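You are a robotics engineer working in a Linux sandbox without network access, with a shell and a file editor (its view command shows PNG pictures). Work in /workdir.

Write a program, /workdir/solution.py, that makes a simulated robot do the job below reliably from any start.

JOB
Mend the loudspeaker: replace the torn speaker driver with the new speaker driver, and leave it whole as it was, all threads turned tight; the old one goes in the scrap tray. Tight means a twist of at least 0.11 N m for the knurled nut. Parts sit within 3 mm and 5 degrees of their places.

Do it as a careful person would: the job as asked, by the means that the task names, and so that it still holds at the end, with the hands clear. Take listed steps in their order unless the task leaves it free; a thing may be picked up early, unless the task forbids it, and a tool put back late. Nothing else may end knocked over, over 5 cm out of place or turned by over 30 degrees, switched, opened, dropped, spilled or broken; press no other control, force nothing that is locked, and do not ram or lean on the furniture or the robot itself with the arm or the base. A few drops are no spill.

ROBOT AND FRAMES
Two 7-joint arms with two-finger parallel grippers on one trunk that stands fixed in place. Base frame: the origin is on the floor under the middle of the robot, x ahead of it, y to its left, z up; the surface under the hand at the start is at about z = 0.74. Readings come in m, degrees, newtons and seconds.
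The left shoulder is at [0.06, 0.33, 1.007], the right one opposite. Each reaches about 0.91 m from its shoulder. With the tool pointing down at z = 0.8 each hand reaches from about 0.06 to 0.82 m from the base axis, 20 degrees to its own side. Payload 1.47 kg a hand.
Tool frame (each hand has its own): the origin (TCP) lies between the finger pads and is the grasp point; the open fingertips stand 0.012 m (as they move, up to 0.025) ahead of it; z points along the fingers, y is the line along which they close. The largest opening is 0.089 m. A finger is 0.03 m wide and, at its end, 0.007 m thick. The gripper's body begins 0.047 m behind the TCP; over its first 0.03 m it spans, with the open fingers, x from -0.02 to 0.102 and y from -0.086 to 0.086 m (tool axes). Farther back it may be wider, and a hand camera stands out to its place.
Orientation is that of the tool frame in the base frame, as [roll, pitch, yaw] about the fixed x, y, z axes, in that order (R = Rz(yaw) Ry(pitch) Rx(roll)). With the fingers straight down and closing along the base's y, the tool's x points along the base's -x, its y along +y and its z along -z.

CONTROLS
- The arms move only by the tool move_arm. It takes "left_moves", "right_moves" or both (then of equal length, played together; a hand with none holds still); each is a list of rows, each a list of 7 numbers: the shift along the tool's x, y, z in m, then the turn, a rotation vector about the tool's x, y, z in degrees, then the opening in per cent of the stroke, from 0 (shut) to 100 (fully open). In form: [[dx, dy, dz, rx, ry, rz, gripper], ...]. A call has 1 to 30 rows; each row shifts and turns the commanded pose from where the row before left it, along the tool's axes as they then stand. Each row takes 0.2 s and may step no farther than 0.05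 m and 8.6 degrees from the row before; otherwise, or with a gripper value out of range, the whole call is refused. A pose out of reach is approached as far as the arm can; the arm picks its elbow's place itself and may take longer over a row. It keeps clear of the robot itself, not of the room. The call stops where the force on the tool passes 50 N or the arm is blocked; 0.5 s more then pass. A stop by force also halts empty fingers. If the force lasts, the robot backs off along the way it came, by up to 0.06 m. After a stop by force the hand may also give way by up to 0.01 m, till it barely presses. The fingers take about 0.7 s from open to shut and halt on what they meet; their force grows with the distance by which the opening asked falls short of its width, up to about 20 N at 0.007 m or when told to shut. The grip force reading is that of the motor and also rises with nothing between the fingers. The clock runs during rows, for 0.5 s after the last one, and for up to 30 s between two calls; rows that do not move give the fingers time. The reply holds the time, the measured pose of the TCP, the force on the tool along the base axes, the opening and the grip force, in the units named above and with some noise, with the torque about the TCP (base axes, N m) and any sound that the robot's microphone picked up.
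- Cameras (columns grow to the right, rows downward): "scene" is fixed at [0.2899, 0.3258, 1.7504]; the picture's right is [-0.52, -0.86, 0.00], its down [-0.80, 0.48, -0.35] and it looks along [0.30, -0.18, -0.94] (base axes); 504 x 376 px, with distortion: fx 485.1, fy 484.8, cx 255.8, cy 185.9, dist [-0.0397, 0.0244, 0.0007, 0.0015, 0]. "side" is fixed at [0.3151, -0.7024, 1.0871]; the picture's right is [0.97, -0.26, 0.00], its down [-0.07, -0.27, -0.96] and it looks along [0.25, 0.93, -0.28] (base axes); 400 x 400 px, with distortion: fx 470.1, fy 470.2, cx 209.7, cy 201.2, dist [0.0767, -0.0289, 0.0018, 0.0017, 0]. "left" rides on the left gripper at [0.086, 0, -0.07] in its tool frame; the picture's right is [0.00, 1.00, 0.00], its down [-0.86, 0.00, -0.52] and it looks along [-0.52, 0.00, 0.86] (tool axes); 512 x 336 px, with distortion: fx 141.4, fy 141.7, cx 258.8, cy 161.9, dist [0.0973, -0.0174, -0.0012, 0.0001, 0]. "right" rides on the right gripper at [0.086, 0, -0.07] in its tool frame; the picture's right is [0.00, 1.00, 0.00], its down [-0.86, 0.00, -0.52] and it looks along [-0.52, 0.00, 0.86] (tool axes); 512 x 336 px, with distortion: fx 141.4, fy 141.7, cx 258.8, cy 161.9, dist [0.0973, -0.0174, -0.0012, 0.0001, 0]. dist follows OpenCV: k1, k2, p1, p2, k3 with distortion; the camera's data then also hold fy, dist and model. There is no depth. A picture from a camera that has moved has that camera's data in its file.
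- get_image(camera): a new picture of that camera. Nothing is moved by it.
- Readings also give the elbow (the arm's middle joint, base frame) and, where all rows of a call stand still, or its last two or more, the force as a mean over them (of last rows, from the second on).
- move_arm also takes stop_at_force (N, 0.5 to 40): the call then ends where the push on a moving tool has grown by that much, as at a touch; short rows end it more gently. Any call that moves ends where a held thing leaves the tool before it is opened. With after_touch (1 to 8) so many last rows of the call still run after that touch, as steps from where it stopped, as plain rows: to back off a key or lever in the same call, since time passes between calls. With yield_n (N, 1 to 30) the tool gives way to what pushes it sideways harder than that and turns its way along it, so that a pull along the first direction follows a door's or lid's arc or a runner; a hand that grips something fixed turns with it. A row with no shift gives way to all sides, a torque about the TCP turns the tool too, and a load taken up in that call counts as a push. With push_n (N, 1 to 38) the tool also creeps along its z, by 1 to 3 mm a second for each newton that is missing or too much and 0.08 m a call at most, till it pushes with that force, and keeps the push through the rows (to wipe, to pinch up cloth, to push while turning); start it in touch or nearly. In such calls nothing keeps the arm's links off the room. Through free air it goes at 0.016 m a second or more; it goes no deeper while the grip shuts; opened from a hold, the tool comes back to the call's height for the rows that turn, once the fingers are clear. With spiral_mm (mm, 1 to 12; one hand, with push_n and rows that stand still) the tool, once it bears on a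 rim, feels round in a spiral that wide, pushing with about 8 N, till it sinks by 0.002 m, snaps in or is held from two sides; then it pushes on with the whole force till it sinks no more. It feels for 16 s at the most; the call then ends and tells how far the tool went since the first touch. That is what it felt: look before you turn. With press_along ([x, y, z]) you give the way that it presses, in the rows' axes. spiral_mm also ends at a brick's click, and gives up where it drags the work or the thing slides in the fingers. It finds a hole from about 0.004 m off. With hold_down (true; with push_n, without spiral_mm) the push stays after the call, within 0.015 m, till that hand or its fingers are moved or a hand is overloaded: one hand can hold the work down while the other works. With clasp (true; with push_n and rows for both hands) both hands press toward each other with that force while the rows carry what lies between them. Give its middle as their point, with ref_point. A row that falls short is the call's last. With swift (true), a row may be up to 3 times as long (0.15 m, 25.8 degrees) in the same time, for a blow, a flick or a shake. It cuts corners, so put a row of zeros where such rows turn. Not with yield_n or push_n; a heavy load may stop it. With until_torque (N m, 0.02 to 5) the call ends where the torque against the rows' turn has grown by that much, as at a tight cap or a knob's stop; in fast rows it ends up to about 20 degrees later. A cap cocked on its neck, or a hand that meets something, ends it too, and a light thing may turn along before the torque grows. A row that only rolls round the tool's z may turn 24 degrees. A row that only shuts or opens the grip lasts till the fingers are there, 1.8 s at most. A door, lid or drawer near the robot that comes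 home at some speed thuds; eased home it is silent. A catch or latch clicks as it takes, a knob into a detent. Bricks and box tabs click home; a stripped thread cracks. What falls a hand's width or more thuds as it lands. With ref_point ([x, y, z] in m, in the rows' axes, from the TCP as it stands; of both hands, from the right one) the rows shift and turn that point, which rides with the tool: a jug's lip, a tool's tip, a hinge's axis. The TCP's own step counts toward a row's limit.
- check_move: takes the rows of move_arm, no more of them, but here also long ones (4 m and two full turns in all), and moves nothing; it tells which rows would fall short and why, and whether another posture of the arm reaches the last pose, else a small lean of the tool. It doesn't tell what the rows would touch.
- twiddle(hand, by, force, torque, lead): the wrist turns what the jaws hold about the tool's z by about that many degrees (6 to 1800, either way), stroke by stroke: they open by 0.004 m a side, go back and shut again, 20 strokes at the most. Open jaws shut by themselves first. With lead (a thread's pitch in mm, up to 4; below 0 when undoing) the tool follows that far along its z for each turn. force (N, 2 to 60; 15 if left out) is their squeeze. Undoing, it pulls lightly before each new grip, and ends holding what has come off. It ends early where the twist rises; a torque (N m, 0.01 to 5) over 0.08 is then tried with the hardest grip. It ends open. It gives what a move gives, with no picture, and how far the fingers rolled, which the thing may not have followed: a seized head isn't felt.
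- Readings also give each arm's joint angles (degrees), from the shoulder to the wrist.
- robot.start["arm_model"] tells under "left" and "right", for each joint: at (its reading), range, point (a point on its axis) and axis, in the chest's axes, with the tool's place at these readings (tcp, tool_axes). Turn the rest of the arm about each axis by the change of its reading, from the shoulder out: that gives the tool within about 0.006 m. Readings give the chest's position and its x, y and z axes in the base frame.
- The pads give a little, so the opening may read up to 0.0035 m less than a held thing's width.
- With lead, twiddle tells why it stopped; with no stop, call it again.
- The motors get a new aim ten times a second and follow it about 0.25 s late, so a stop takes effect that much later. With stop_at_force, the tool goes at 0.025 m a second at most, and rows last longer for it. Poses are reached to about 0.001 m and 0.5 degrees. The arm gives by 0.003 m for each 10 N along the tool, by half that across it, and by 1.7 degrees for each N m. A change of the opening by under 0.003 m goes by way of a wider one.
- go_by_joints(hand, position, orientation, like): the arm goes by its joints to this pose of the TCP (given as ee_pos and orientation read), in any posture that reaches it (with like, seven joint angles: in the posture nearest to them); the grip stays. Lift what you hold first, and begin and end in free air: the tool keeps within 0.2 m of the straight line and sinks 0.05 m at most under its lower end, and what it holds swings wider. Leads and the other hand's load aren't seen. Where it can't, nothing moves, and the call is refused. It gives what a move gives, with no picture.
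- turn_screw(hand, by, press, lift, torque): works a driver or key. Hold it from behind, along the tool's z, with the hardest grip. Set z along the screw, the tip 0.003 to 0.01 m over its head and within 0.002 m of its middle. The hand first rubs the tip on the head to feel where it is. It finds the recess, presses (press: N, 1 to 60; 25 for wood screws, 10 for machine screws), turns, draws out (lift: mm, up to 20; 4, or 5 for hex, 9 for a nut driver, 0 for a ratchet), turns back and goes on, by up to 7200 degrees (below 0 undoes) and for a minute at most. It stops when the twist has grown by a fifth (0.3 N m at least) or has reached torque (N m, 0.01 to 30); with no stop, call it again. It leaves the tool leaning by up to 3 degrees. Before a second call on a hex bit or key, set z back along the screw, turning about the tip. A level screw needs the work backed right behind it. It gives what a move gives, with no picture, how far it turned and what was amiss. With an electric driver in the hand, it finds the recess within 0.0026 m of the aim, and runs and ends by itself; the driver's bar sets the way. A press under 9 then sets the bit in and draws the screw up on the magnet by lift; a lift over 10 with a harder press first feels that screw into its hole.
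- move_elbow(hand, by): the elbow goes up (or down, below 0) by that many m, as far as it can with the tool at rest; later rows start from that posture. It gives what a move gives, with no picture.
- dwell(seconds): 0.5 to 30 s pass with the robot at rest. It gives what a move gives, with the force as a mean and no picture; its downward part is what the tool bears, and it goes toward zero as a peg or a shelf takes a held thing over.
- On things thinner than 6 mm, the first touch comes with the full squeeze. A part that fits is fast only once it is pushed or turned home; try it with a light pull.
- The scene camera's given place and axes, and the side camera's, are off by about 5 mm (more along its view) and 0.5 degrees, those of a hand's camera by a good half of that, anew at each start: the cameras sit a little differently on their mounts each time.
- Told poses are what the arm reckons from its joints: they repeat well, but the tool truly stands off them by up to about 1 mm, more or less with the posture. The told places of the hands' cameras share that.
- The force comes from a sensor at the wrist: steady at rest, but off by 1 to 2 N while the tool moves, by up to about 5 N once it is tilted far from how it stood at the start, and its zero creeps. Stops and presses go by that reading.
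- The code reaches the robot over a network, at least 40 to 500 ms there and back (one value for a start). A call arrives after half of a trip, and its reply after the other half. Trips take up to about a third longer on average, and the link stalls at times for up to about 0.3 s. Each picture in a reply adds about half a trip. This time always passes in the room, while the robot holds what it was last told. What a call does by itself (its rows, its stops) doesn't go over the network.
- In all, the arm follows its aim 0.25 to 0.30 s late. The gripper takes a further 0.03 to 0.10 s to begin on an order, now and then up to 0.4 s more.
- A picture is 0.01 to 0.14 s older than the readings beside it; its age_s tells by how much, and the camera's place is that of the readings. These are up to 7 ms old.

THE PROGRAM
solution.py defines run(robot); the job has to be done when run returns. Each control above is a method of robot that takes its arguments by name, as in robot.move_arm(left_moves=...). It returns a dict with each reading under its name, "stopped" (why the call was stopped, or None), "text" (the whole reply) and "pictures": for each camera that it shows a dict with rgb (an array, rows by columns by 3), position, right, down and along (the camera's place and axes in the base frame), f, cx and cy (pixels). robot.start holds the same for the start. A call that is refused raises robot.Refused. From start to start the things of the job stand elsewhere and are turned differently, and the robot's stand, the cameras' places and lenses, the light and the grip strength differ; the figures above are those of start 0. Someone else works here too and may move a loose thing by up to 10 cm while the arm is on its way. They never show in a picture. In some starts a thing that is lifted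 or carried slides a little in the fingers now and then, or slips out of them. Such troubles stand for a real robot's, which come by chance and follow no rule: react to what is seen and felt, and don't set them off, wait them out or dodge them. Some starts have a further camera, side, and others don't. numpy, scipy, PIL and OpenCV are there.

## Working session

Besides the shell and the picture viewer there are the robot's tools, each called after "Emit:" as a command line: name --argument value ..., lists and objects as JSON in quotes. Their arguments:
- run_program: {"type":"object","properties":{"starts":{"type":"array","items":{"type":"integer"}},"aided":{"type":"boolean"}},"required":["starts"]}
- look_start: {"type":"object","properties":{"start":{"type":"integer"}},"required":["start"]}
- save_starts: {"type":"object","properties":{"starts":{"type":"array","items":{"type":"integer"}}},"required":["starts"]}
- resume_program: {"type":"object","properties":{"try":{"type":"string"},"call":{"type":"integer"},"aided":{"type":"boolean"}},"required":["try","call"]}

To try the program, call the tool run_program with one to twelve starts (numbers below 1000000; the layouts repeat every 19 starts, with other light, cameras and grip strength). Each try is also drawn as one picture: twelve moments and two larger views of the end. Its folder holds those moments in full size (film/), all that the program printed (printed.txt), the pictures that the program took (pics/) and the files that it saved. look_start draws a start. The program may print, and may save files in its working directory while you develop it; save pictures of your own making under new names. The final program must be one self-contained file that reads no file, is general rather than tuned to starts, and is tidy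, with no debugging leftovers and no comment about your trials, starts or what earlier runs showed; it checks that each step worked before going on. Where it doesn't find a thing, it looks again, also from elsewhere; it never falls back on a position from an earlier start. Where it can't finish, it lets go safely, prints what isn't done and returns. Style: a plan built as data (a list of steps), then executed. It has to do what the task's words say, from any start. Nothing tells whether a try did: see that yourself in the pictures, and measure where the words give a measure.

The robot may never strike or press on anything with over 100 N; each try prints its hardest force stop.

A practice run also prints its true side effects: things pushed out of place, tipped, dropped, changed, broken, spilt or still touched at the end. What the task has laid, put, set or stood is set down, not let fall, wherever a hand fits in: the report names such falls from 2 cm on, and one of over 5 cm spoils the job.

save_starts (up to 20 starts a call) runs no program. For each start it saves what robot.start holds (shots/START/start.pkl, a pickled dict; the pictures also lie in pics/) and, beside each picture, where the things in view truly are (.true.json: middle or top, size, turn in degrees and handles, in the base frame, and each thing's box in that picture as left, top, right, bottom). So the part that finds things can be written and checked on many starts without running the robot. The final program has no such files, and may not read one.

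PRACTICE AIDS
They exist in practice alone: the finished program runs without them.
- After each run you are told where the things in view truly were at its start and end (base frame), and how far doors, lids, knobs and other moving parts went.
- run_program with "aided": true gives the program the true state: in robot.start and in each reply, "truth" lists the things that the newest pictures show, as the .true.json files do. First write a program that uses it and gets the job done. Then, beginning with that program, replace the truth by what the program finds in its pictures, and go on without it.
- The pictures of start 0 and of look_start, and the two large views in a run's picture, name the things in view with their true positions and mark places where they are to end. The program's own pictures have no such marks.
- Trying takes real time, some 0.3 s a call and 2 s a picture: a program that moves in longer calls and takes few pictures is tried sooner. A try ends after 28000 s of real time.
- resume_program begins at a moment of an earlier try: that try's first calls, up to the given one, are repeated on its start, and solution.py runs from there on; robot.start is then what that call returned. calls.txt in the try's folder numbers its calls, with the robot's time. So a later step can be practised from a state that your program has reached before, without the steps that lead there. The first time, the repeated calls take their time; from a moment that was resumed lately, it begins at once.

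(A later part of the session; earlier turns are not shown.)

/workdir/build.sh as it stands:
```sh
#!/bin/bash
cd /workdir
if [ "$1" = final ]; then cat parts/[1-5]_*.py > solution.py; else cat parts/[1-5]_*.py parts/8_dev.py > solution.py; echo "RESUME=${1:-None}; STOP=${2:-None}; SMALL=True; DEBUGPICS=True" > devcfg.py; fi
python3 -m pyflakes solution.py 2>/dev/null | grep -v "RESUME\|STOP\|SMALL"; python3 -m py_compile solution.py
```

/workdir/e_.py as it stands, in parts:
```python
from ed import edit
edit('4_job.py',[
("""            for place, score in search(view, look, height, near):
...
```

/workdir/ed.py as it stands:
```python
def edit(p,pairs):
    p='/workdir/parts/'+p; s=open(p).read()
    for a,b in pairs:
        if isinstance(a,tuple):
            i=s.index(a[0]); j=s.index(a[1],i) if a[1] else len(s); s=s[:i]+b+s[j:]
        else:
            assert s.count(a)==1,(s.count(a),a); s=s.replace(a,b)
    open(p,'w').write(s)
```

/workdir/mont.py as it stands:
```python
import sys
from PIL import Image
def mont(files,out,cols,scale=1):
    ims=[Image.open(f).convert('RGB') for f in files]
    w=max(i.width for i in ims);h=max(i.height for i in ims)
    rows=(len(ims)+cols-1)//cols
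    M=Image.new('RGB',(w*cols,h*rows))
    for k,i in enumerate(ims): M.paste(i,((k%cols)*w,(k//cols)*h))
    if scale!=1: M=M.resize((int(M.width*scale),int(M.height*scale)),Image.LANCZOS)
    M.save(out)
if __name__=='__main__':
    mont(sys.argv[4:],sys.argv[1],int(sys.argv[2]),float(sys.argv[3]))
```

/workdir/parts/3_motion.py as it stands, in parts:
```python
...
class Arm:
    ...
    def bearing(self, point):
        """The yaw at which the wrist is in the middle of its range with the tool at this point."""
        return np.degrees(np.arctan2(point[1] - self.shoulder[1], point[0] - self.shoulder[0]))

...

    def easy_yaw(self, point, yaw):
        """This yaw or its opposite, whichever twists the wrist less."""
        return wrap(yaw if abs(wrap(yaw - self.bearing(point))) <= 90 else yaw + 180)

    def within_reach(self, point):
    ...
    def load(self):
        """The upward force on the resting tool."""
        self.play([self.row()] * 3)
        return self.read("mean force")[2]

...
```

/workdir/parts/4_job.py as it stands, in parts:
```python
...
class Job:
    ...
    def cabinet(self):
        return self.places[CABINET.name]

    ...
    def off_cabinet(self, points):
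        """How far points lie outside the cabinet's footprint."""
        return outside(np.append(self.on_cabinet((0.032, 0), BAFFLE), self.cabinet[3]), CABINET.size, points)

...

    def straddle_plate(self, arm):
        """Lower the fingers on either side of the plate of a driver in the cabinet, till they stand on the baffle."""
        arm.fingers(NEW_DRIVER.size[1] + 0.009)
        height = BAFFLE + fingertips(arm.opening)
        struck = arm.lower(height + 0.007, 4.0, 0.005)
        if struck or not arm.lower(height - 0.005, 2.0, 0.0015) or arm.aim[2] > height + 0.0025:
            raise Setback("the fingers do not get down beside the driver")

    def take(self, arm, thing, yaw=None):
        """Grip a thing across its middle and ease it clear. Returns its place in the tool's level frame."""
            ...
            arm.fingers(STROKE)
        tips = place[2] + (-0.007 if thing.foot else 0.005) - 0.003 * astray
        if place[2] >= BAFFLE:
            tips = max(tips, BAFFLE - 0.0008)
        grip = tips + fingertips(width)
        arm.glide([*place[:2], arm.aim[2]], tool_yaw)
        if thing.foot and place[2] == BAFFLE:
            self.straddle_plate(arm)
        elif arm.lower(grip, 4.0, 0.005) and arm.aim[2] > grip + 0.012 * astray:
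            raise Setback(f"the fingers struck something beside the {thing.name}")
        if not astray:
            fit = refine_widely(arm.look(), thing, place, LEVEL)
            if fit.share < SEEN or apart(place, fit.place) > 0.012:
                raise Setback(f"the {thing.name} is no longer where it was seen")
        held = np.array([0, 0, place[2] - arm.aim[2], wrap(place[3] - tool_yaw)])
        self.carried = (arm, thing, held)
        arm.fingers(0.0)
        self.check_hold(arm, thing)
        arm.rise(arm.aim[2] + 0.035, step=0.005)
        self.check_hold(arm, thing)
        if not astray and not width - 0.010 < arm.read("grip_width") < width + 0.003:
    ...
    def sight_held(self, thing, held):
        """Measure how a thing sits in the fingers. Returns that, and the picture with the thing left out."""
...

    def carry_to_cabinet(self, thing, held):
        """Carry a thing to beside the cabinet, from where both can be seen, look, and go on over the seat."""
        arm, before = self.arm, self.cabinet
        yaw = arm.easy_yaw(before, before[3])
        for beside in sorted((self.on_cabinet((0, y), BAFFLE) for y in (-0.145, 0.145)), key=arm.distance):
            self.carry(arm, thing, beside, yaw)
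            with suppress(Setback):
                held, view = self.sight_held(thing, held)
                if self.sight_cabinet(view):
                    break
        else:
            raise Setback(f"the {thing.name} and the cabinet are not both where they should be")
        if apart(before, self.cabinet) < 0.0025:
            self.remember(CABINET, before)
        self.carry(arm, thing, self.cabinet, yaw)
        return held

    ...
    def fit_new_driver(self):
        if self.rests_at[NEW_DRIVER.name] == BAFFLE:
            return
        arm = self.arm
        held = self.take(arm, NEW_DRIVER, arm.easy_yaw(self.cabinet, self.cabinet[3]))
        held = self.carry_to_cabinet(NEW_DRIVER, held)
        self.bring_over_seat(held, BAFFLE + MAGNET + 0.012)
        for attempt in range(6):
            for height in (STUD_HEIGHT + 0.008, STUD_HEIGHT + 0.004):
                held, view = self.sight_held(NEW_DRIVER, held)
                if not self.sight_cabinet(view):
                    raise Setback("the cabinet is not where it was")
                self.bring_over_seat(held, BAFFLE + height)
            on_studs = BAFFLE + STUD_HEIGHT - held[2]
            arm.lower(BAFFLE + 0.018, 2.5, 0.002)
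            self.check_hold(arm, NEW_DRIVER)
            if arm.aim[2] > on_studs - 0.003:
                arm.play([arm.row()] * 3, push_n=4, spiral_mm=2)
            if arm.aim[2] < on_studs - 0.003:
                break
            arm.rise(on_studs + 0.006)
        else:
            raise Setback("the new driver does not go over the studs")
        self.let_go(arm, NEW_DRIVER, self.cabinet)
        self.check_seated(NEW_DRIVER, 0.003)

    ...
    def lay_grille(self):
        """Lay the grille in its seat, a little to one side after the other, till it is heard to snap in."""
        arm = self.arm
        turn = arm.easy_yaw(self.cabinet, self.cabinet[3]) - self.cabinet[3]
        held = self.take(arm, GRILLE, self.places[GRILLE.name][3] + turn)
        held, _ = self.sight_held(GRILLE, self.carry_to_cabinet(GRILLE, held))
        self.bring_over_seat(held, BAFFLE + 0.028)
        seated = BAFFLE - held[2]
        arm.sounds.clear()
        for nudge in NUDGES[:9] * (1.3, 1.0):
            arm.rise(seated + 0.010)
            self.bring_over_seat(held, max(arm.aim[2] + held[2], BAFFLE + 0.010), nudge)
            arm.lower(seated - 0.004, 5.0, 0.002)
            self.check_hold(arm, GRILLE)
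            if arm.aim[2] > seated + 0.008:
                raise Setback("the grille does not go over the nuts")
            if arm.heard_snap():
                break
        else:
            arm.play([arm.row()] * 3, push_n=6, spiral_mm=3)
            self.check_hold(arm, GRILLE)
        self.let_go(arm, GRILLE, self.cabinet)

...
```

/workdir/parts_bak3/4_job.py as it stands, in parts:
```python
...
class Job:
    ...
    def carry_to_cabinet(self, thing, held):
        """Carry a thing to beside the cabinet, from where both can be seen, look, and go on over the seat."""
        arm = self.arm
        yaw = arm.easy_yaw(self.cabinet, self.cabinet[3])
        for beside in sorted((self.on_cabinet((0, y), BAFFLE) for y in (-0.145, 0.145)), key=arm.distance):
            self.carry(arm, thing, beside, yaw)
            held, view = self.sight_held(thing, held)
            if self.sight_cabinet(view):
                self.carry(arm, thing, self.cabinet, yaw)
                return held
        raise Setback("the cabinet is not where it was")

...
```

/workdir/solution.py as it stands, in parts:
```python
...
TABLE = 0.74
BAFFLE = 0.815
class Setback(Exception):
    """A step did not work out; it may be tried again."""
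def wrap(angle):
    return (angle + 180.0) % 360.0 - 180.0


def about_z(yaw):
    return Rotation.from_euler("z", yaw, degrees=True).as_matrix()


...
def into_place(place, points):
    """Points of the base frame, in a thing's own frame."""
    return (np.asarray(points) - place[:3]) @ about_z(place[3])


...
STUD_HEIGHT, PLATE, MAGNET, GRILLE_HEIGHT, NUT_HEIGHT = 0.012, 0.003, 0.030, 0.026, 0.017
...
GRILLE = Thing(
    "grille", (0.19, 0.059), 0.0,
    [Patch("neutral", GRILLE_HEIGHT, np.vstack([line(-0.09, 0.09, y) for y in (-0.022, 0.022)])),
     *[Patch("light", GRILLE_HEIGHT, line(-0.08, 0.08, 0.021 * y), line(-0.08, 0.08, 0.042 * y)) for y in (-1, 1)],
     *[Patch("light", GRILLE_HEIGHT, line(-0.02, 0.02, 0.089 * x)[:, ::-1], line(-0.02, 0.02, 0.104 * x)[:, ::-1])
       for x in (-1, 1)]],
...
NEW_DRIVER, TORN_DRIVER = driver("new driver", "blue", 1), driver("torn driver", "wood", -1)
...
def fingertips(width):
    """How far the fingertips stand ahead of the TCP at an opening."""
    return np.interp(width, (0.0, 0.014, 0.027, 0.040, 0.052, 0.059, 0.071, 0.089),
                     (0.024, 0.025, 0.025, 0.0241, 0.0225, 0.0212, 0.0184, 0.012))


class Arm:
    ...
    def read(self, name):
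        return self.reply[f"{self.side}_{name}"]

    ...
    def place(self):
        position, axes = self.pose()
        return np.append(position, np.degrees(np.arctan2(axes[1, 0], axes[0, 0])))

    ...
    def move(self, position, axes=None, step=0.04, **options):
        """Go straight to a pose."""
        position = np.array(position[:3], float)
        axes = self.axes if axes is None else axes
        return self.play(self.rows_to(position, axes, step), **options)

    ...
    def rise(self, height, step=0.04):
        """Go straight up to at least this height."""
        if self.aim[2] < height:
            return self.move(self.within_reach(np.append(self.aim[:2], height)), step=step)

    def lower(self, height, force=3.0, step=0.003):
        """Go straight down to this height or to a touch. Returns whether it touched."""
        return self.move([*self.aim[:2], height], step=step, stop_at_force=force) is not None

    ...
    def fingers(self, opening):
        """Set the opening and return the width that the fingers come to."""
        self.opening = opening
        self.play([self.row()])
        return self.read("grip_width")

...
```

```bash
cd /workdir; for r in 121 130 118; do echo $r $(ls runs/055_start$r/pics | grep png | sed -n '26,44p' | tr '\n' ' '); done; python3 - <<'E'
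import json,glob
for r in (121,130,118):
    print(r,[(f.split('/')[-1][:5],[round(x,3) for x in json.load(open(f))['position']]) for f in sorted(glob.glob(f'runs/055_start{r}/pics/*.json'))[25:40]])
E
```

```text
121 311_left.png 316_left.png 322_left.png 338_right.png 342_right.png 348_right.png 352_right.png 368_right.png 370_right.png 378_left.png 384_left.png 393_left.png 399_left.png 402_left.png 407_left.png 411_left.png 420_left.png 424_left.png 427_left.png
130 302_left.png 308_left.png 314_left.png 330_right.png 336_right.png 342_right.png 353_left.png 360_right.png 366_right.png 369_right.png 374_right.png 378_right.png 393_right.png 395_right.png 403_left.png 410_left.png 414_left.png 423_left.png 427_left.png
118 301_left.png 306_left.png 311_left.png 318_left.png 332_left.png 334_left.png 341_left.png 346_left.png 350_left.png 362_left.png 368_left.png 389_left.png 395_left.png 399_left.png 407_left.png 412_left.png 415_left.png 422_left.png 426_left.png
121 [('311_l', [0.606, 0.234, 1.036]), ('316_l', [0.61, 0.332, 0.961]), ('322_l', [0.61, 0.333, 0.907]), ('338_r', [0.751, -0.037, 0.99]), ('342_r', [0.596, -0.025, 0.99]), ('348_r', [0.549, -0.112, 0.915]), ('352_r', [0.549, -0.11, 0.855]), ('368_r', [0.743, -0.047, 0.991]), ('370_r', [0.743, -0.047, 0.991]), ('378_l', [0.792, 0.46, 0.994]), ('384_l', [0.692, 0.477, 0.919]), ('393_l', [0.607, 0.234, 1.037]), ('399_l', [0.786, 0.45, 0.993]), ('402_l', [0.78, 0.381, 0.994]), ('407_l', [0.687, 0.409, 0.919])]
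130 [('302_l', [0.554, 0.1, 1.036]), ('308_l', [0.571, 0.005, 0.961]), ('314_l', [0.57, 0.004, 0.906]), ('330_r', [0.552, -0.261, 0.99]), ('336_r', [0.42, 0.243, 0.99]), ('342_r', [0.357, 0.317, 0.915]), ('353_l', [0.554, 0.1, 1.036]), ('360_r', [0.548, -0.259, 0.99]), ('366_r', [0.421, 0.239, 0.991]), ('369_r', [0.446, 0.3, 0.991]), ('374_r', [0.39, 0.377, 0.916]), ('378_r', [0.396, 0.382, 0.854]), ('393_r', [0.549, -0.26, 0.99]), ('395_r', [0.549, -0.26, 0.99]), ('403_l', [0.688, 0.273, 0.992])]
118 [('301_l', [0.6, -0.125, 0.991]), ('306_l', [0.52, 0.179, 1.036]), ('311_l', [0.51, 0.279, 0.961]), ('318_l', [0.51, 0.278, 0.906]), ('332_l', [0.603, -0.125, 0.992]), ('334_l', [0.603, -0.125, 0.991]), ('341_l', [0.525, 0.491, 0.993]), ('346_l', [0.512, 0.592, 0.918]), ('350_l', [0.512, 0.592, 0.857]), ('362_l', [0.52, 0.18, 1.036]), ('368_l', [0.531, 0.496, 1.036]), ('389_l', [0.431, 0.493, 0.991]), ('395_l', [0.385, 0.582, 0.917]), ('399_l', [0.384, 0.582, 0.858]), ('407_l', [0.374, 0.334, 0.981])]
```

```bash
cd /workdir/runs && python3 ../mont.py /workdir/m.png 3 0.8 055_start121/pics/{378,384,399}_left.png 055_start130/pics/{336,342,366}_right.png 055_start118/pics/{346,350,368}_left.png
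```

```text
(no output)
```

View /workdir/m.png

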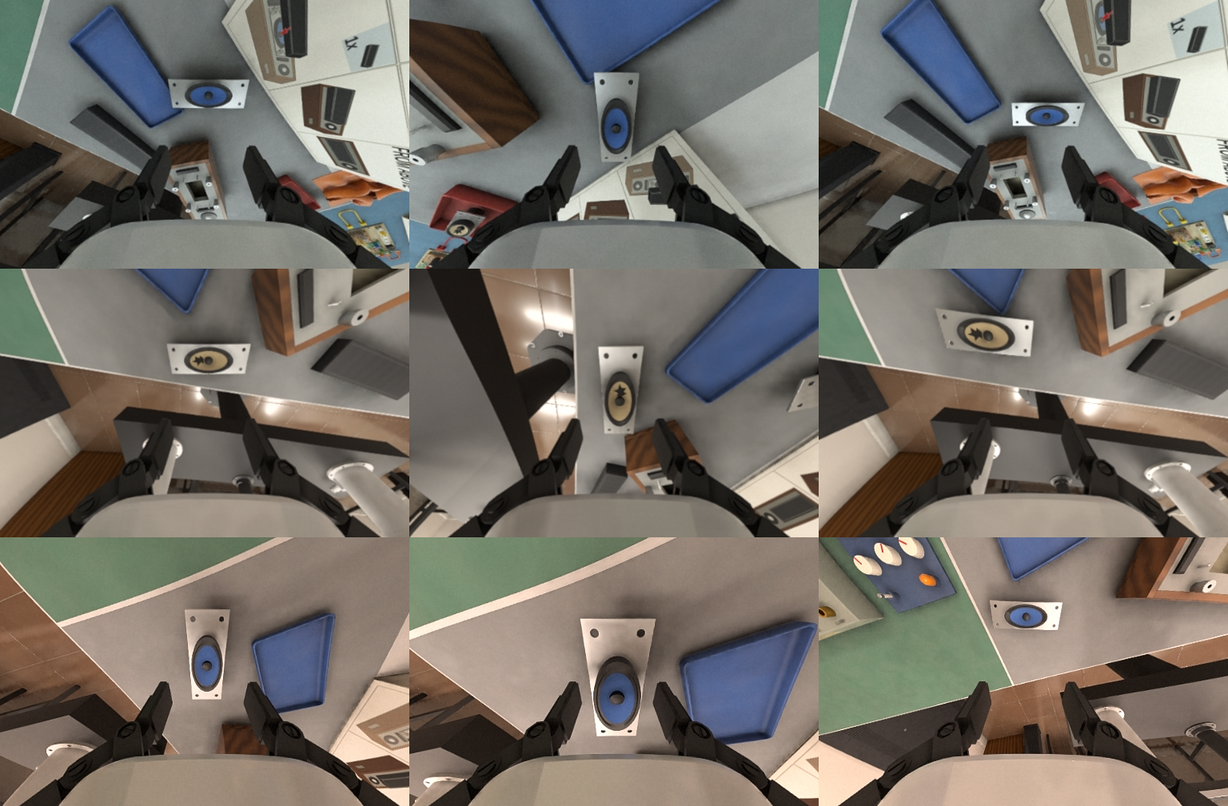

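```bash
cd /workdir && grep -n "=====" runs/050_start100/log.txt | sed -n '2,3p;23,24p'; grep "fingers<take<move_to_mat\|fingers<take<lay_grille\|fingers<let_go" runs/050_start100/log.txt | cut -c1-110; grep "PIC" runs/050_start100/log.txt | sed 's/.*grille:/grille:/; s/ .*//' | uniq | head -12
```

```text
80:===== 1 take the grille off after call 40
113:===== 2 measure the open cabinet after call 64
866:===== 22 put the grille back after call 730
935:===== 23 take the hands away after call 778
41 58.9 l fingers<take<move_to_mat  [0.5923, 0.2233, 0.9296] [-179.8, -0.1, 123.5] F [0.18, 0.3, 0.07] T 0.02 
55 73.6 l fingers<take<move_to_mat  [0.5905, 0.2233, 0.8411] [-180.0, 0.2, 78.2] F [-0.13, 1.94, 0.47] T -0.03
63 86.1 l fingers<let_go<set_down  [0.4154, 0.2804, 0.7663] [-179.9, 0.0, 129.8] F [0.2, 0.22, 0.21] T 0.0 w 0
307 534.6 l fingers<let_go<set_down  [0.5235, -0.0987, 0.7964] [-180.0, 0.0, -128.5] F [0.51, 0.17, 0.09] T 0.
348 578.7 l fingers<let_go<fit_new_driver  [0.5904, 0.2222, 0.8377] [-180.0, 0.1, 78.4] F [0.47, 0.17, 0.15] T
738 1218.2 l fingers<take<lay_grille  [0.5897, 0.2217, 0.8999] [-180.0, 0.1, -101.5] F [0.66, 0.04, 0.18] T 0.
753 1236.3 l fingers<take<lay_grille  [0.4163, 0.2785, 0.767] [-179.8, -0.1, 129.9] F [0.46, 0.17, 0.57] T 0.0
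767 1254.8 l fingers<let_go<lay_grille  [0.5898, 0.2219, 0.8427] [180.0, -0.1, -101.6] F [0.48, 0.17, -0.23] T
grille:[([0.59,0.22,0.828],-102.0,0)]
grille:[([0.417,0.278,0.753],-50.0,0)]
grille:[([0.447,0.25,0.896],78.0,0)]
grille:[([0.59,0.22,0.896],78.0,0)]
grille:[([0.589,0.221,0.828],78.0,0)]
```

```bash
cd /workdir && python3 - <<'E'
from ed import edit
edit('3_motion.py',[('''    def easy_yaw(self, point, yaw):
        """This yaw or its opposite, whichever twists the wrist less."""
        return wrap(yaw if abs(wrap(yaw - self.bearing(point))) <= 90 else yaw + 180)
''','''    def easy_yaw(self, point, yaw, limit=90):
        """This yaw, or its opposite if it would twist the wrist beyond the limit."""
        return wrap(yaw if abs(wrap(yaw - self.bearing(point))) <= limit else yaw + 180)
''')])
edit('4_job.py',[
("def carry_to_cabinet(self, thing, held):","def carry_to_cabinet(self, thing, held, yaw):"),
("""        arm, before = self.arm, self.cabinet
        yaw = arm.easy_yaw(before, before[3])
""","""        arm, before = self.arm, self.cabinet
"""),
("""        held = self.take(arm, NEW_DRIVER, arm.easy_yaw(self.cabinet, self.cabinet[3]))
        held = self.carry_to_cabinet(NEW_DRIVER, held)
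""","""        yaw = arm.easy_yaw(self.cabinet, self.cabinet[3])
        held = self.carry_to_cabinet(NEW_DRIVER, self.take(arm, NEW_DRIVER, yaw), yaw)
"""),
("""        held, _ = self.sight_held(GRILLE, self.carry_to_cabinet(GRILLE, held))
""","""        as_it_was = arm.easy_yaw(self.cabinet, self.cabinet[3] - held[3], limit=110)
        held, _ = self.sight_held(GRILLE, self.carry_to_cabinet(GRILLE, held, as_it_was))
"""),
])
E
./build.sh final && diff solution.py solution_v4.py; awk 'length>120' solution.py | wc -l; cp solution.py solution_v5.py
```

```text
510,512c510,512
<     def easy_yaw(self, point, yaw, limit=90):
<         """This yaw, or its opposite if it would twist the wrist beyond the limit."""
<         return wrap(yaw if abs(wrap(yaw - self.bearing(point))) <= limit else yaw + 180)
---
>     def easy_yaw(self, point, yaw):
>         """This yaw or its opposite, whichever twists the wrist less."""
>         return wrap(yaw if abs(wrap(yaw - self.bearing(point))) <= 90 else yaw + 180)
1332c1332
<     def carry_to_cabinet(self, thing, held, yaw):
---
>     def carry_to_cabinet(self, thing, held):
1334a1335
>         yaw = arm.easy_yaw(before, before[3])
1364,1365c1365,1366
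<         yaw = arm.easy_yaw(self.cabinet, self.cabinet[3])
<         held = self.carry_to_cabinet(NEW_DRIVER, self.take(arm, NEW_DRIVER, yaw), yaw)
---
>         held = self.take(arm, NEW_DRIVER, arm.easy_yaw(self.cabinet, self.cabinet[3]))
>         held = self.carry_to_cabinet(NEW_DRIVER, held)
1479,1480c1480
<         as_it_was = arm.easy_yaw(self.cabinet, self.cabinet[3] - held[3], limit=110)
<         held, _ = self.sight_held(GRILLE, self.carry_to_cabinet(GRILLE, held, as_it_was))
---
>         held, _ = self.sight_held(GRILLE, self.carry_to_cabinet(GRILLE, held))
0
```

Emit:
run_program --starts '[138,157,122,123,124,126,128,129,131,133,134,139]'

```text
start 138: the program ran to its end; ended at 1368 s after 717 calls; force stops 0; side effects: none; picture: runs/056_start138/film.png
truly, at the start (base frame, m): loudspeaker cabinet middle [0.583, 0.189, 0.783], turned -102.0 degrees; new speaker driver middle [0.552, 0.443, 0.765], turned -76.0 degrees; speaker grille middle [0.59, 0.22, 0.828], turned -102.0 degrees; speaker scrap top [0.522, -0.099, 0.744], turned -129.0 degrees; scrap tray middle [0.522, -0.099, 0.754], turned -129.0 degrees; spares tray middle [0.531, 0.489, 0.747], turned -85.0 degrees; pilot bulb middle [0.6, 0.71, 0.765], turned -90.0 degrees; control knob middle [0.645, 0.71, 0.756], turned -40.0 degrees; loudspeaker leaflet middle [0.825, 0.339, 0.873], turned -100.0 degrees; red loom middle [0.62, -0.336, 0.743]; screen cloth middle [0.809, -0.122, 0.753], its own corners [[0.691, -0.226, 0.741], [0.902, -0.226, 0.741], [0.919, -0.029, 0.744], [0.701, -0.024, 0.742]], 43% lying open
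truly, at the end (base frame, m): loudspeaker cabinet middle [0.583, 0.189, 0.783], turned -102.0 degrees; new speaker driver middle [0.59, 0.221, 0.806], turned -102.0 degrees; speaker grille middle [0.59, 0.221, 0.828], turned -102.0 degrees; torn speaker driver middle [0.523, -0.099, 0.765], turned 51.0 degrees; speaker scrap top [0.522, -0.099, 0.744], turned -129.0 degrees; spares tray middle [0.531, 0.489, 0.747], turned -85.0 degrees
The loudspeaker is mended.

start 157: the program ran to its end; ended at 1393 s after 769 calls; force stops 0; side effects: none; picture: runs/056_start157/film.png
truly, at the start (base frame, m): loudspeaker cabinet middle [0.583, 0.189, 0.783], turned -102.0 degrees; new speaker driver middle [0.552, 0.443, 0.765], turned -76.0 degrees; speaker grille middle [0.59, 0.22, 0.828], turned -102.0 degrees; speaker scrap top [0.522, -0.099, 0.744], turned -129.0 degrees; scrap tray middle [0.522, -0.099, 0.754], turned -129.0 degrees; spares tray middle [0.531, 0.489, 0.747], turned -85.0 degrees; red loom middle [0.62, -0.336, 0.743]; screen cloth middle [0.809, -0.122, 0.753], its own corners [[0.691, -0.226, 0.741], [0.902, -0.226, 0.741], [0.919, -0.029, 0.744], [0.701, -0.024, 0.742]], 43% lying open
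truly, at the end (base frame, m): loudspeaker cabinet middle [0.582, 0.19, 0.783], turned -102.0 degrees; new speaker driver middle [0.588, 0.221, 0.806], turned -102.0 degrees; speaker grille middle [0.588, 0.221, 0.828], turned -102.0 degrees; torn speaker driver middle [0.523, -0.1, 0.765], turned 51.0 degrees; speaker scrap top [0.522, -0.099, 0.744], turned -129.0 degrees; spares tray middle [0.531, 0.489, 0.747], turned -85.0 degrees
The loudspeaker is mended.

start 122: the program ran to its end; ended at 1301 s after 759 calls; force stops 0; side effects: none; picture: runs/056_start122/film.png
truly, at the start (base frame, m): loudspeaker cabinet middle [0.587, 0.216, 0.783], turned -63.0 degrees; new speaker driver middle [0.587, 0.535, 0.765], turned -75.0 degrees; speaker grille middle [0.572, 0.244, 0.828], turned -63.0 degrees; speaker scrap top [0.601, -0.059, 0.744], turned -89.0 degrees; scrap tray middle [0.601, -0.059, 0.754], turned -89.0 degrees
truly, at the end (base frame, m): loudspeaker cabinet middle [0.586, 0.216, 0.783], turned -62.0 degrees; new speaker driver middle [0.57, 0.245, 0.806], turned -62.0 degrees; speaker grille middle [0.571, 0.245, 0.828], turned -62.0 degrees; torn speaker driver middle [0.601, -0.058, 0.765], turned -89.0 degrees; speaker scrap top [0.601, -0.059, 0.744], turned -89.0 degrees
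Setback while trying to take nut 4 off: the nut is not in the fingers.
The loudspeaker is mended.

start 123: the program ran to its end; ended at 1423 s after 802 calls; force stops 0; side effects: none; picture: runs/056_start123/film.png
truly, at the start (base frame, m): loudspeaker cabinet middle [0.54, 0.08, 0.783], turned -110.0 degrees; new speaker driver middle [0.606, 0.436, 0.765], turned -80.0 degrees; speaker grille middle [0.551, 0.11, 0.828], turned -110.0 degrees; speaker scrap top [0.597, -0.245, 0.744], turned -92.0 degrees; scrap tray middle [0.597, -0.245, 0.754], turned -92.0 degrees
truly, at the end (base frame, m): loudspeaker cabinet middle [0.539, 0.082, 0.783], turned -110.0 degrees; new speaker driver middle [0.55, 0.112, 0.806], turned -110.0 degrees; speaker grille middle [0.55, 0.112, 0.828], turned -110.0 degrees; torn speaker driver middle [0.599, -0.242, 0.765], turned 88.0 degrees; speaker scrap top [0.597, -0.245, 0.744], turned -92.0 degrees
The loudspeaker is mended.

start 124: the program ran to its end; ended at 1362 s after 760 calls; force stops 0; side effects: none; picture: runs/056_start124/film.png
truly, at the start (base frame, m): loudspeaker cabinet middle [0.628, 0.125, 0.783], turned -82.0 degrees; new speaker driver middle [0.486, 0.212, 0.761], turned -86.0 degrees; speaker grille middle [0.623, 0.157, 0.828], turned -82.0 degrees; speaker scrap top [0.574, -0.201, 0.744], turned -113.0 degrees; scrap tray middle [0.574, -0.201, 0.754], turned -113.0 degrees; spares tray middle [0.567, 0.416, 0.747], turned -118.0 degrees
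truly, at the end (base frame, m): loudspeaker cabinet middle [0.626, 0.127, 0.783], turned -82.0 degrees; new speaker driver middle [0.622, 0.158, 0.806], turned -82.0 degrees; speaker grille middle [0.622, 0.158, 0.828], turned -81.0 degrees; torn speaker driver middle [0.575, -0.199, 0.765], turned -114.0 degrees; speaker scrap top [0.574, -0.201, 0.744], turned -113.0 degrees
The loudspeaker is mended.

start 126: the program ran to its end; ended at 1285 s after 786 calls; force stops 0; side effects: none; picture: runs/056_start126/film.png
truly, at the start (base frame, m): loudspeaker cabinet middle [0.57, 0.087, 0.783], turned -100.0 degrees; new speaker driver middle [0.483, 0.42, 0.761], turned -38.0 degrees; speaker grille middle [0.576, 0.118, 0.828], turned -100.0 degrees; speaker scrap top [0.585, -0.19, 0.744], turned -103.0 degrees; scrap tray middle [0.585, -0.19, 0.754], turned -103.0 degrees
truly, at the end (base frame, m): loudspeaker cabinet middle [0.57, 0.088, 0.783], turned -100.0 degrees; new speaker driver middle [0.576, 0.119, 0.806], turned -100.0 degrees; speaker grille middle [0.576, 0.119, 0.828], turned -100.0 degrees; torn speaker driver middle [0.587, -0.191, 0.765], turned 77.0 degrees; speaker scrap top [0.585, -0.19, 0.744], turned -103.0 degrees
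The loudspeaker is mended.

start 128: the program ran to its end; ended at 1336 s after 757 calls; force stops 0; side effects: none; picture: runs/056_start128/film.png
truly, at the start (base frame, m): loudspeaker cabinet middle [0.558, 0.125, 0.783], turned -101.0 degrees; new speaker driver middle [0.65, 0.482, 0.765], turned 166.0 degrees; speaker grille middle [0.564, 0.156, 0.828], turned -101.0 degrees; speaker scrap top [0.602, -0.194, 0.744], turned -62.0 degrees; spares tray middle [0.642, 0.427, 0.747], turned -109.0 degrees; pilot bulb middle [0.7, 0.61, 0.765], turned -90.0 degrees; scrap tray middle [0.602, -0.194, 0.754], turned -62.0 degrees; control knob middle [0.745, 0.61, 0.756], turned -40.0 degrees
truly, at the end (base frame, m): loudspeaker cabinet middle [0.558, 0.126, 0.783], turned -101.0 degrees; new speaker driver middle [0.564, 0.157, 0.806], turned 79.0 degrees; speaker grille middle [0.564, 0.157, 0.828], turned -101.0 degrees; torn speaker driver middle [0.593, -0.193, 0.765], turned 118.0 degrees; speaker scrap top [0.602, -0.194, 0.744], turned -62.0 degrees
The loudspeaker is mended.

start 129: the program ran to its end; ended at 1729 s after 877 calls; force stops 0; side effects: none; picture: runs/056_start129/film.png
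truly, at the start (base frame, m): loudspeaker cabinet middle [0.693, 0.145, 0.783], turned -53.0 degrees; new speaker driver middle [0.607, 0.427, 0.761], turned 35.0 degrees; speaker grille middle [0.674, 0.17, 0.828], turned -53.0 degrees; speaker scrap top [0.707, -0.165, 0.744], turned -97.0 degrees; scrap tray middle [0.707, -0.165, 0.754], turned -97.0 degrees
truly, at the end (base frame, m): loudspeaker cabinet middle [0.693, 0.145, 0.783], turned -52.0 degrees; new speaker driver middle [0.674, 0.17, 0.806], turned -52.0 degrees; speaker grille middle [0.673, 0.17, 0.828], turned -52.0 degrees; torn speaker driver middle [0.707, -0.166, 0.765], turned -97.0 degrees; speaker scrap top [0.707, -0.165, 0.744], turned -97.0 degrees
Setback while trying to put the grille back: the grille is not in the fingers.
The loudspeaker is mended.

start 131: the program ran to its end; ended at 1233 s after 751 calls; force stops 0; side effects: none; picture: runs/056_start131/film.png
truly, at the start (base frame, m): loudspeaker cabinet middle [0.545, 0.145, 0.783], turned -57.0 degrees; new speaker driver middle [0.743, 0.299, 0.761], turned -68.0 degrees; speaker grille middle [0.527, 0.172, 0.828], turned -57.0 degrees; speaker scrap top [0.598, -0.122, 0.744], turned -89.0 degrees; spares tray middle [0.665, 0.401, 0.747], turned -86.0 degrees; scrap tray middle [0.598, -0.122, 0.754], turned -89.0 degrees
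truly, at the end (base frame, m): loudspeaker cabinet middle [0.544, 0.146, 0.783], turned -57.0 degrees; new speaker driver middle [0.526, 0.173, 0.806], turned -57.0 degrees; speaker grille middle [0.526, 0.173, 0.828], turned -57.0 degrees; torn speaker driver middle [0.599, -0.121, 0.765], turned -89.0 degrees; speaker scrap top [0.598, -0.122, 0.744], turned -89.0 degrees
The loudspeaker is mended.

start 133: the program ran to its end; ended at 299 s after 169 calls; force stops 0; side effects: none; picture: runs/056_start133/film.png
truly, at the start (base frame, m): loudspeaker cabinet middle [0.588, 0.153, 0.783], turned -124.0 degrees; new speaker driver middle [0.548, 0.477, 0.765], turned 170.0 degrees; speaker grille middle [0.606, 0.18, 0.828], turned -124.0 degrees; speaker scrap top [0.593, -0.145, 0.744], turned -104.0 degrees; spares tray middle [0.562, 0.416, 0.747], turned -80.0 degrees; scrap tray middle [0.593, -0.145, 0.754], turned -104.0 degrees; loudspeaker leaflet middle [0.846, 0.255, 0.873], turned -86.0 degrees; pilot bulb middle [0.6, 0.66, 0.765], turned -90.0 degrees
truly, at the end (base frame, m): loudspeaker cabinet middle [0.588, 0.153, 0.783], turned -124.0 degrees; new speaker driver middle [0.548, 0.477, 0.765], turned 170.0 degrees; knurled nut middle [0.627, 0.241, 0.826], turned -124.0 degrees; knurled nut middle [0.655, 0.222, 0.826], turned -124.0 degrees; knurled nut middle [0.557, 0.138, 0.826], turned -124.0 degrees; knurled nut middle [0.585, 0.119, 0.826], turned -124.0 degrees; speaker grille middle [0.493, 0.212, 0.753], turned -112.0 degrees; torn speaker driver middle [0.606, 0.18, 0.806], turned -124.0 degrees; speaker scrap top [0.593, -0.145, 0.744], turned -104.0 degrees
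Setback while trying to take the grille off: the left arm was stopped in row 5 (left hand): the held thing left the tool; the commanded pose is now the measured one.
Setback while trying to take the grille off: the grille is not in the fingers.
Setback while trying to take the grille off: the fingers struck something beside the grille.
Setback while trying to take the grille off: the fingers struck something beside the grille.
Setback while trying to take the grille off: the fingers struck something beside the grille.
Setback while trying to take the grille off: the fingers struck something beside the grille.
Not done: take the grille off; measure the open cabinet; take nut 1 off; take nut 2 off; take nut 3 off; take nut 4 off; put the torn driver in the scrap tray; put the new driver in; square the new driver; put nut 1 on; screw nut 1 down; put nut 2 on; screw nut 2 down; put nut 3 on; screw nut 3 down; put nut 4 on; screw nut 4 down; turn nut 1 tight; turn nut 2 tight; turn nut 3 tight; turn nut 4 tight; put the grille back; take the hands away

start 134: the program ran to its end; ended at 1402 s after 795 calls; force stops 0; side effects: none; picture: runs/056_start134/film.png
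truly, at the start (base frame, m): loudspeaker cabinet middle [0.717, 0.173, 0.783], turned -94.0 degrees; new speaker driver middle [0.497, 0.45, 0.761], turned 15.0 degrees; speaker grille middle [0.719, 0.205, 0.828], turned -94.0 degrees; speaker scrap top [0.597, -0.167, 0.744], turned -69.0 degrees; scrap tray middle [0.597, -0.167, 0.754], turned -69.0 degrees
truly, at the end (base frame, m): loudspeaker cabinet middle [0.716, 0.174, 0.783], turned -94.0 degrees; new speaker driver middle [0.718, 0.205, 0.806], turned -94.0 degrees; speaker grille middle [0.719, 0.206, 0.828], turned -94.0 degrees; torn speaker driver middle [0.598, -0.166, 0.765], turned -69.0 degrees; speaker scrap top [0.597, -0.167, 0.744], turned -69.0 degrees
Setback while trying to take the grille off: the grille is not in the fingers.
The loudspeaker is mended.

start 139: the program ran to its end; ended at 2006 s after 1002 calls; force stops 0; side effects: none; picture: runs/056_start139/film.png
truly, at the start (base frame, m): loudspeaker cabinet middle [0.659, 0.136, 0.783], turned -131.0 degrees; new speaker driver middle [0.633, 0.494, 0.765], turned -83.0 degrees; speaker grille middle [0.681, 0.16, 0.828], turned -131.0 degrees; speaker scrap top [0.693, -0.163, 0.744], turned -99.0 degrees; scrap tray middle [0.693, -0.163, 0.754], turned -99.0 degrees
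truly, at the end (base frame, m): loudspeaker cabinet middle [0.659, 0.136, 0.783], turned -131.0 degrees; new speaker driver middle [0.75, 0.395, 0.763], turned -90.0 degrees; knurled nut middle [0.683, 0.223, 0.823], turned 162.0 degrees; knurled nut middle [0.743, 0.169, 0.823], turned 180.0 degrees; knurled nut middle [0.619, 0.15, 0.823], turned -168.0 degrees; knurled nut middle [0.678, 0.098, 0.823], turned -156.0 degrees; speaker grille middle [0.524, 0.27, 0.753], turned -70.0 degrees; torn speaker driver middle [0.691, -0.16, 0.765], turned 81.0 degrees; speaker scrap top [0.693, -0.163, 0.744], turned -99.0 degrees
Setback while trying to put the new driver in: the left arm was stopped in row 5 (left hand): the held thing left the tool; the commanded pose is now the measured one.
Setback while trying to put the new driver in: the new driver is not where it was seen.
Setback while trying to put the new driver in: the new driver is not where it was seen.
Setback while trying to put the new driver in: the new driver is not where it was seen.
Setback while trying to put the new driver in: the new driver is not where it was seen.
Setback while trying to put the new driver in: the new driver is not where it was seen.
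Not done: put the new driver in; square the new driver; put nut 1 on; screw nut 1 down; put nut 2 on; screw nut 2 down; put nut 3 on; screw nut 3 down; put nut 4 on; screw nut 4 down; turn nut 1 tight; turn nut 2 tight; turn nut 3 tight; turn nut 4 tight; put the grille back; take the hands away
```

```bash
cd /workdir/runs; a=($(ls 056_start133/pics/*left.png)); b=($(ls 056_start139/pics/*_left.png)); echo ${a[@]##*/}; echo ${b[@]##*/} | cut -c200-900; python3 ../mont.py /workdir/m.png 3 0.8 ${a[@]: -12:3} ${a[@]: -3} ${b[@]:32:6}
```

```text
000_left.png 013_left.png 017_left.png 025_left.png 038_left.png 043_left.png 048_left.png 054_left.png 061_left.png 067_left.png 072_left.png 086_left.png 092_left.png 103_left.png 107_left.png 114_left.png 131_left.png 137_left.png 140_left.png 154_left.png 158_left.png 171_left.png 175_left.png 189_left.png 193_left.png
018_left.png 101_left.png 1024_left.png 1033_left.png 1036_left.png 1042_left.png 1045_left.png 1054_left.png 1057_left.png 105_left.png 111_left.png 115_left.png 123_left.png 173_left.png 221_left.png 267_left.png 313_left.png 318_left.png 324_left.png 382_left.png 388_left.png 393_left.png 404_left.png 408_left.png 411_left.png 430_left.png 437_left.png 440_left.png 444_left.png 453_left.png 456_left.png 464_left.png 473_left.png 477_left.png 483_left.png 486_left.png 496_left.png 499_left.png 505_left.png 514_left.png 517_left.png 524_left.png 528_left.png 531_left.png 541_left.png 544_left.png 551_left.png 556_left.png 560_left.png 564_left.png 574_left.png 577_left.png 584_left.png 587_l
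```

View /workdir/m.png

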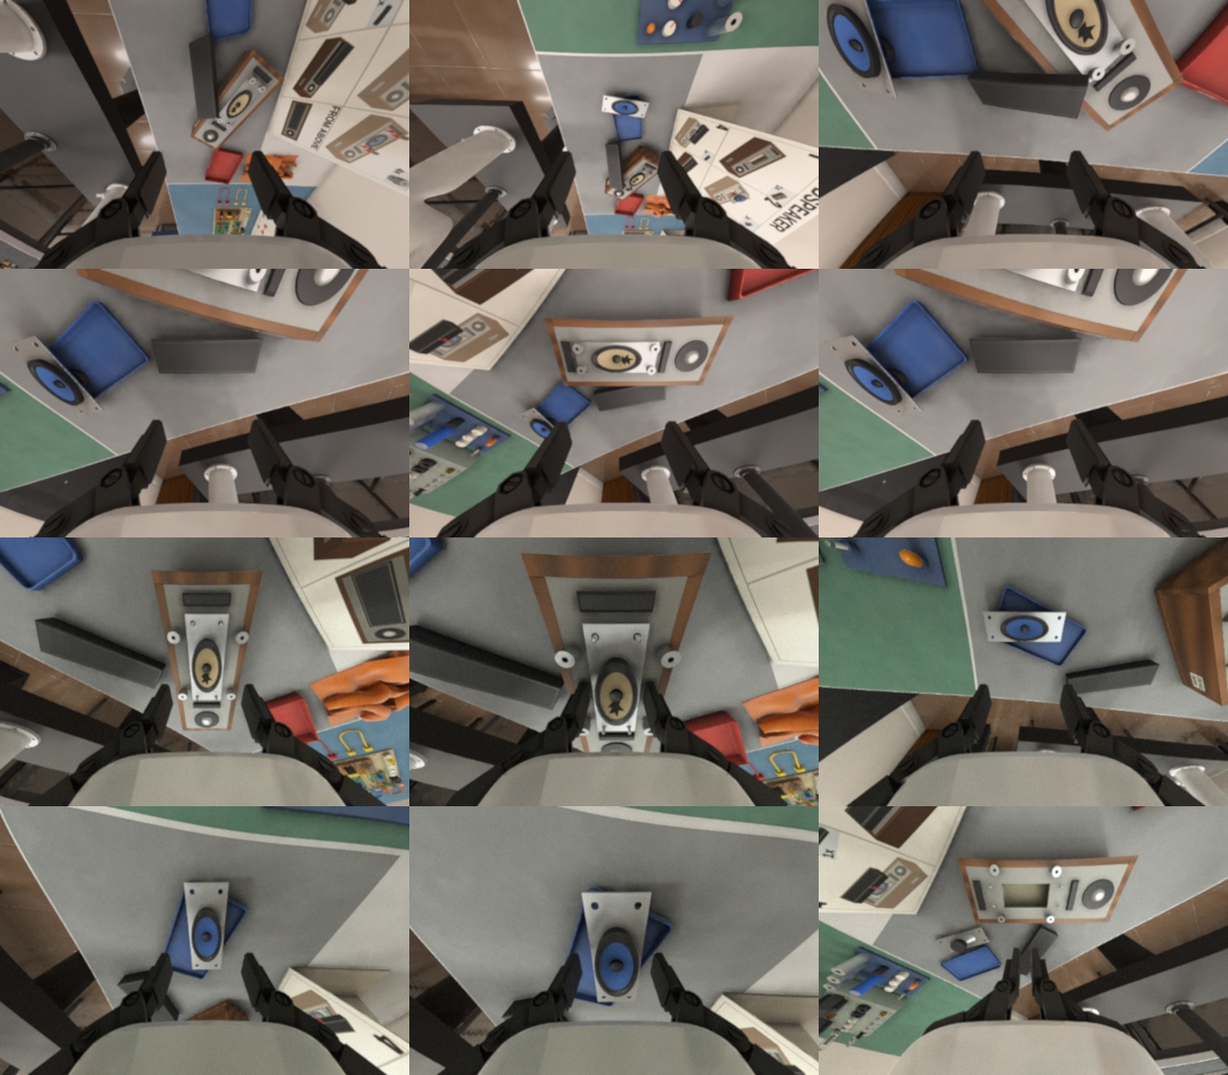

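```bash
cd /workdir && python3 - <<'E'
from ed import edit
edit('4_job.py',[
("""grip + 0.012 * astray:
            raise Setback(f"the fingers struck something beside the {thing.name}")
""","""grip + 0.012 * astray:
            if thing is GRILLE and 0.025 < self.off_cabinet(place) < 0.09:
                self.slide_grille_clear(arm, place)
            raise Setback(f"the fingers struck something beside the {thing.name}")
"""),
("    def straddle_plate(self, arm):",'''    def slide_grille_clear(self, arm, place):
        """Press on a grille that lies close beside the cabinet and slide it away, to make room for the hand."""
        away = about_z(self.cabinet[3]) @ (0, 0.035 * np.sign(into_place(self.cabinet, place[:3])[1]), 0)
        arm.rise(0.87)
        arm.fingers(0.0)
        if arm.lower(TABLE + GRILLE_HEIGHT + fingertips(0.0) - 0.006):
            arm.move(arm.aim + away, step=0.004, push_n=3)
        arm.rise(0.87)

    def straddle_plate(self, arm):''')])
E
./build.sh final && awk 'length>120' solution.py | wc -l && cp solution.py solution_v6.py && python3 - <<'E'
exec(open('/workdir/solution.py').read())
class A:
    aim=np.array([.493,.212,.79])
    def __getattr__(s,n): return lambda *a,**k: print(n,a,k) or True
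j=Job.__new__(Job); j.places={'cabinet':np.array([.606,.18,BAFFLE,-124.])}; p=np.array([.493,.212,TABLE,-112.])
print(j.off_cabinet(p)); j.slide_grille_clear(A(),p)
E
```

```text
0
0.05657541860978361
rise (0.87,) {}
fingers (0.0,) {}
lower (np.float64(0.784),) {}
move (array([0.46398368, 0.23157175, 0.79      ]),) {'step': 0.004, 'push_n': 3}
rise (0.87,) {}
```

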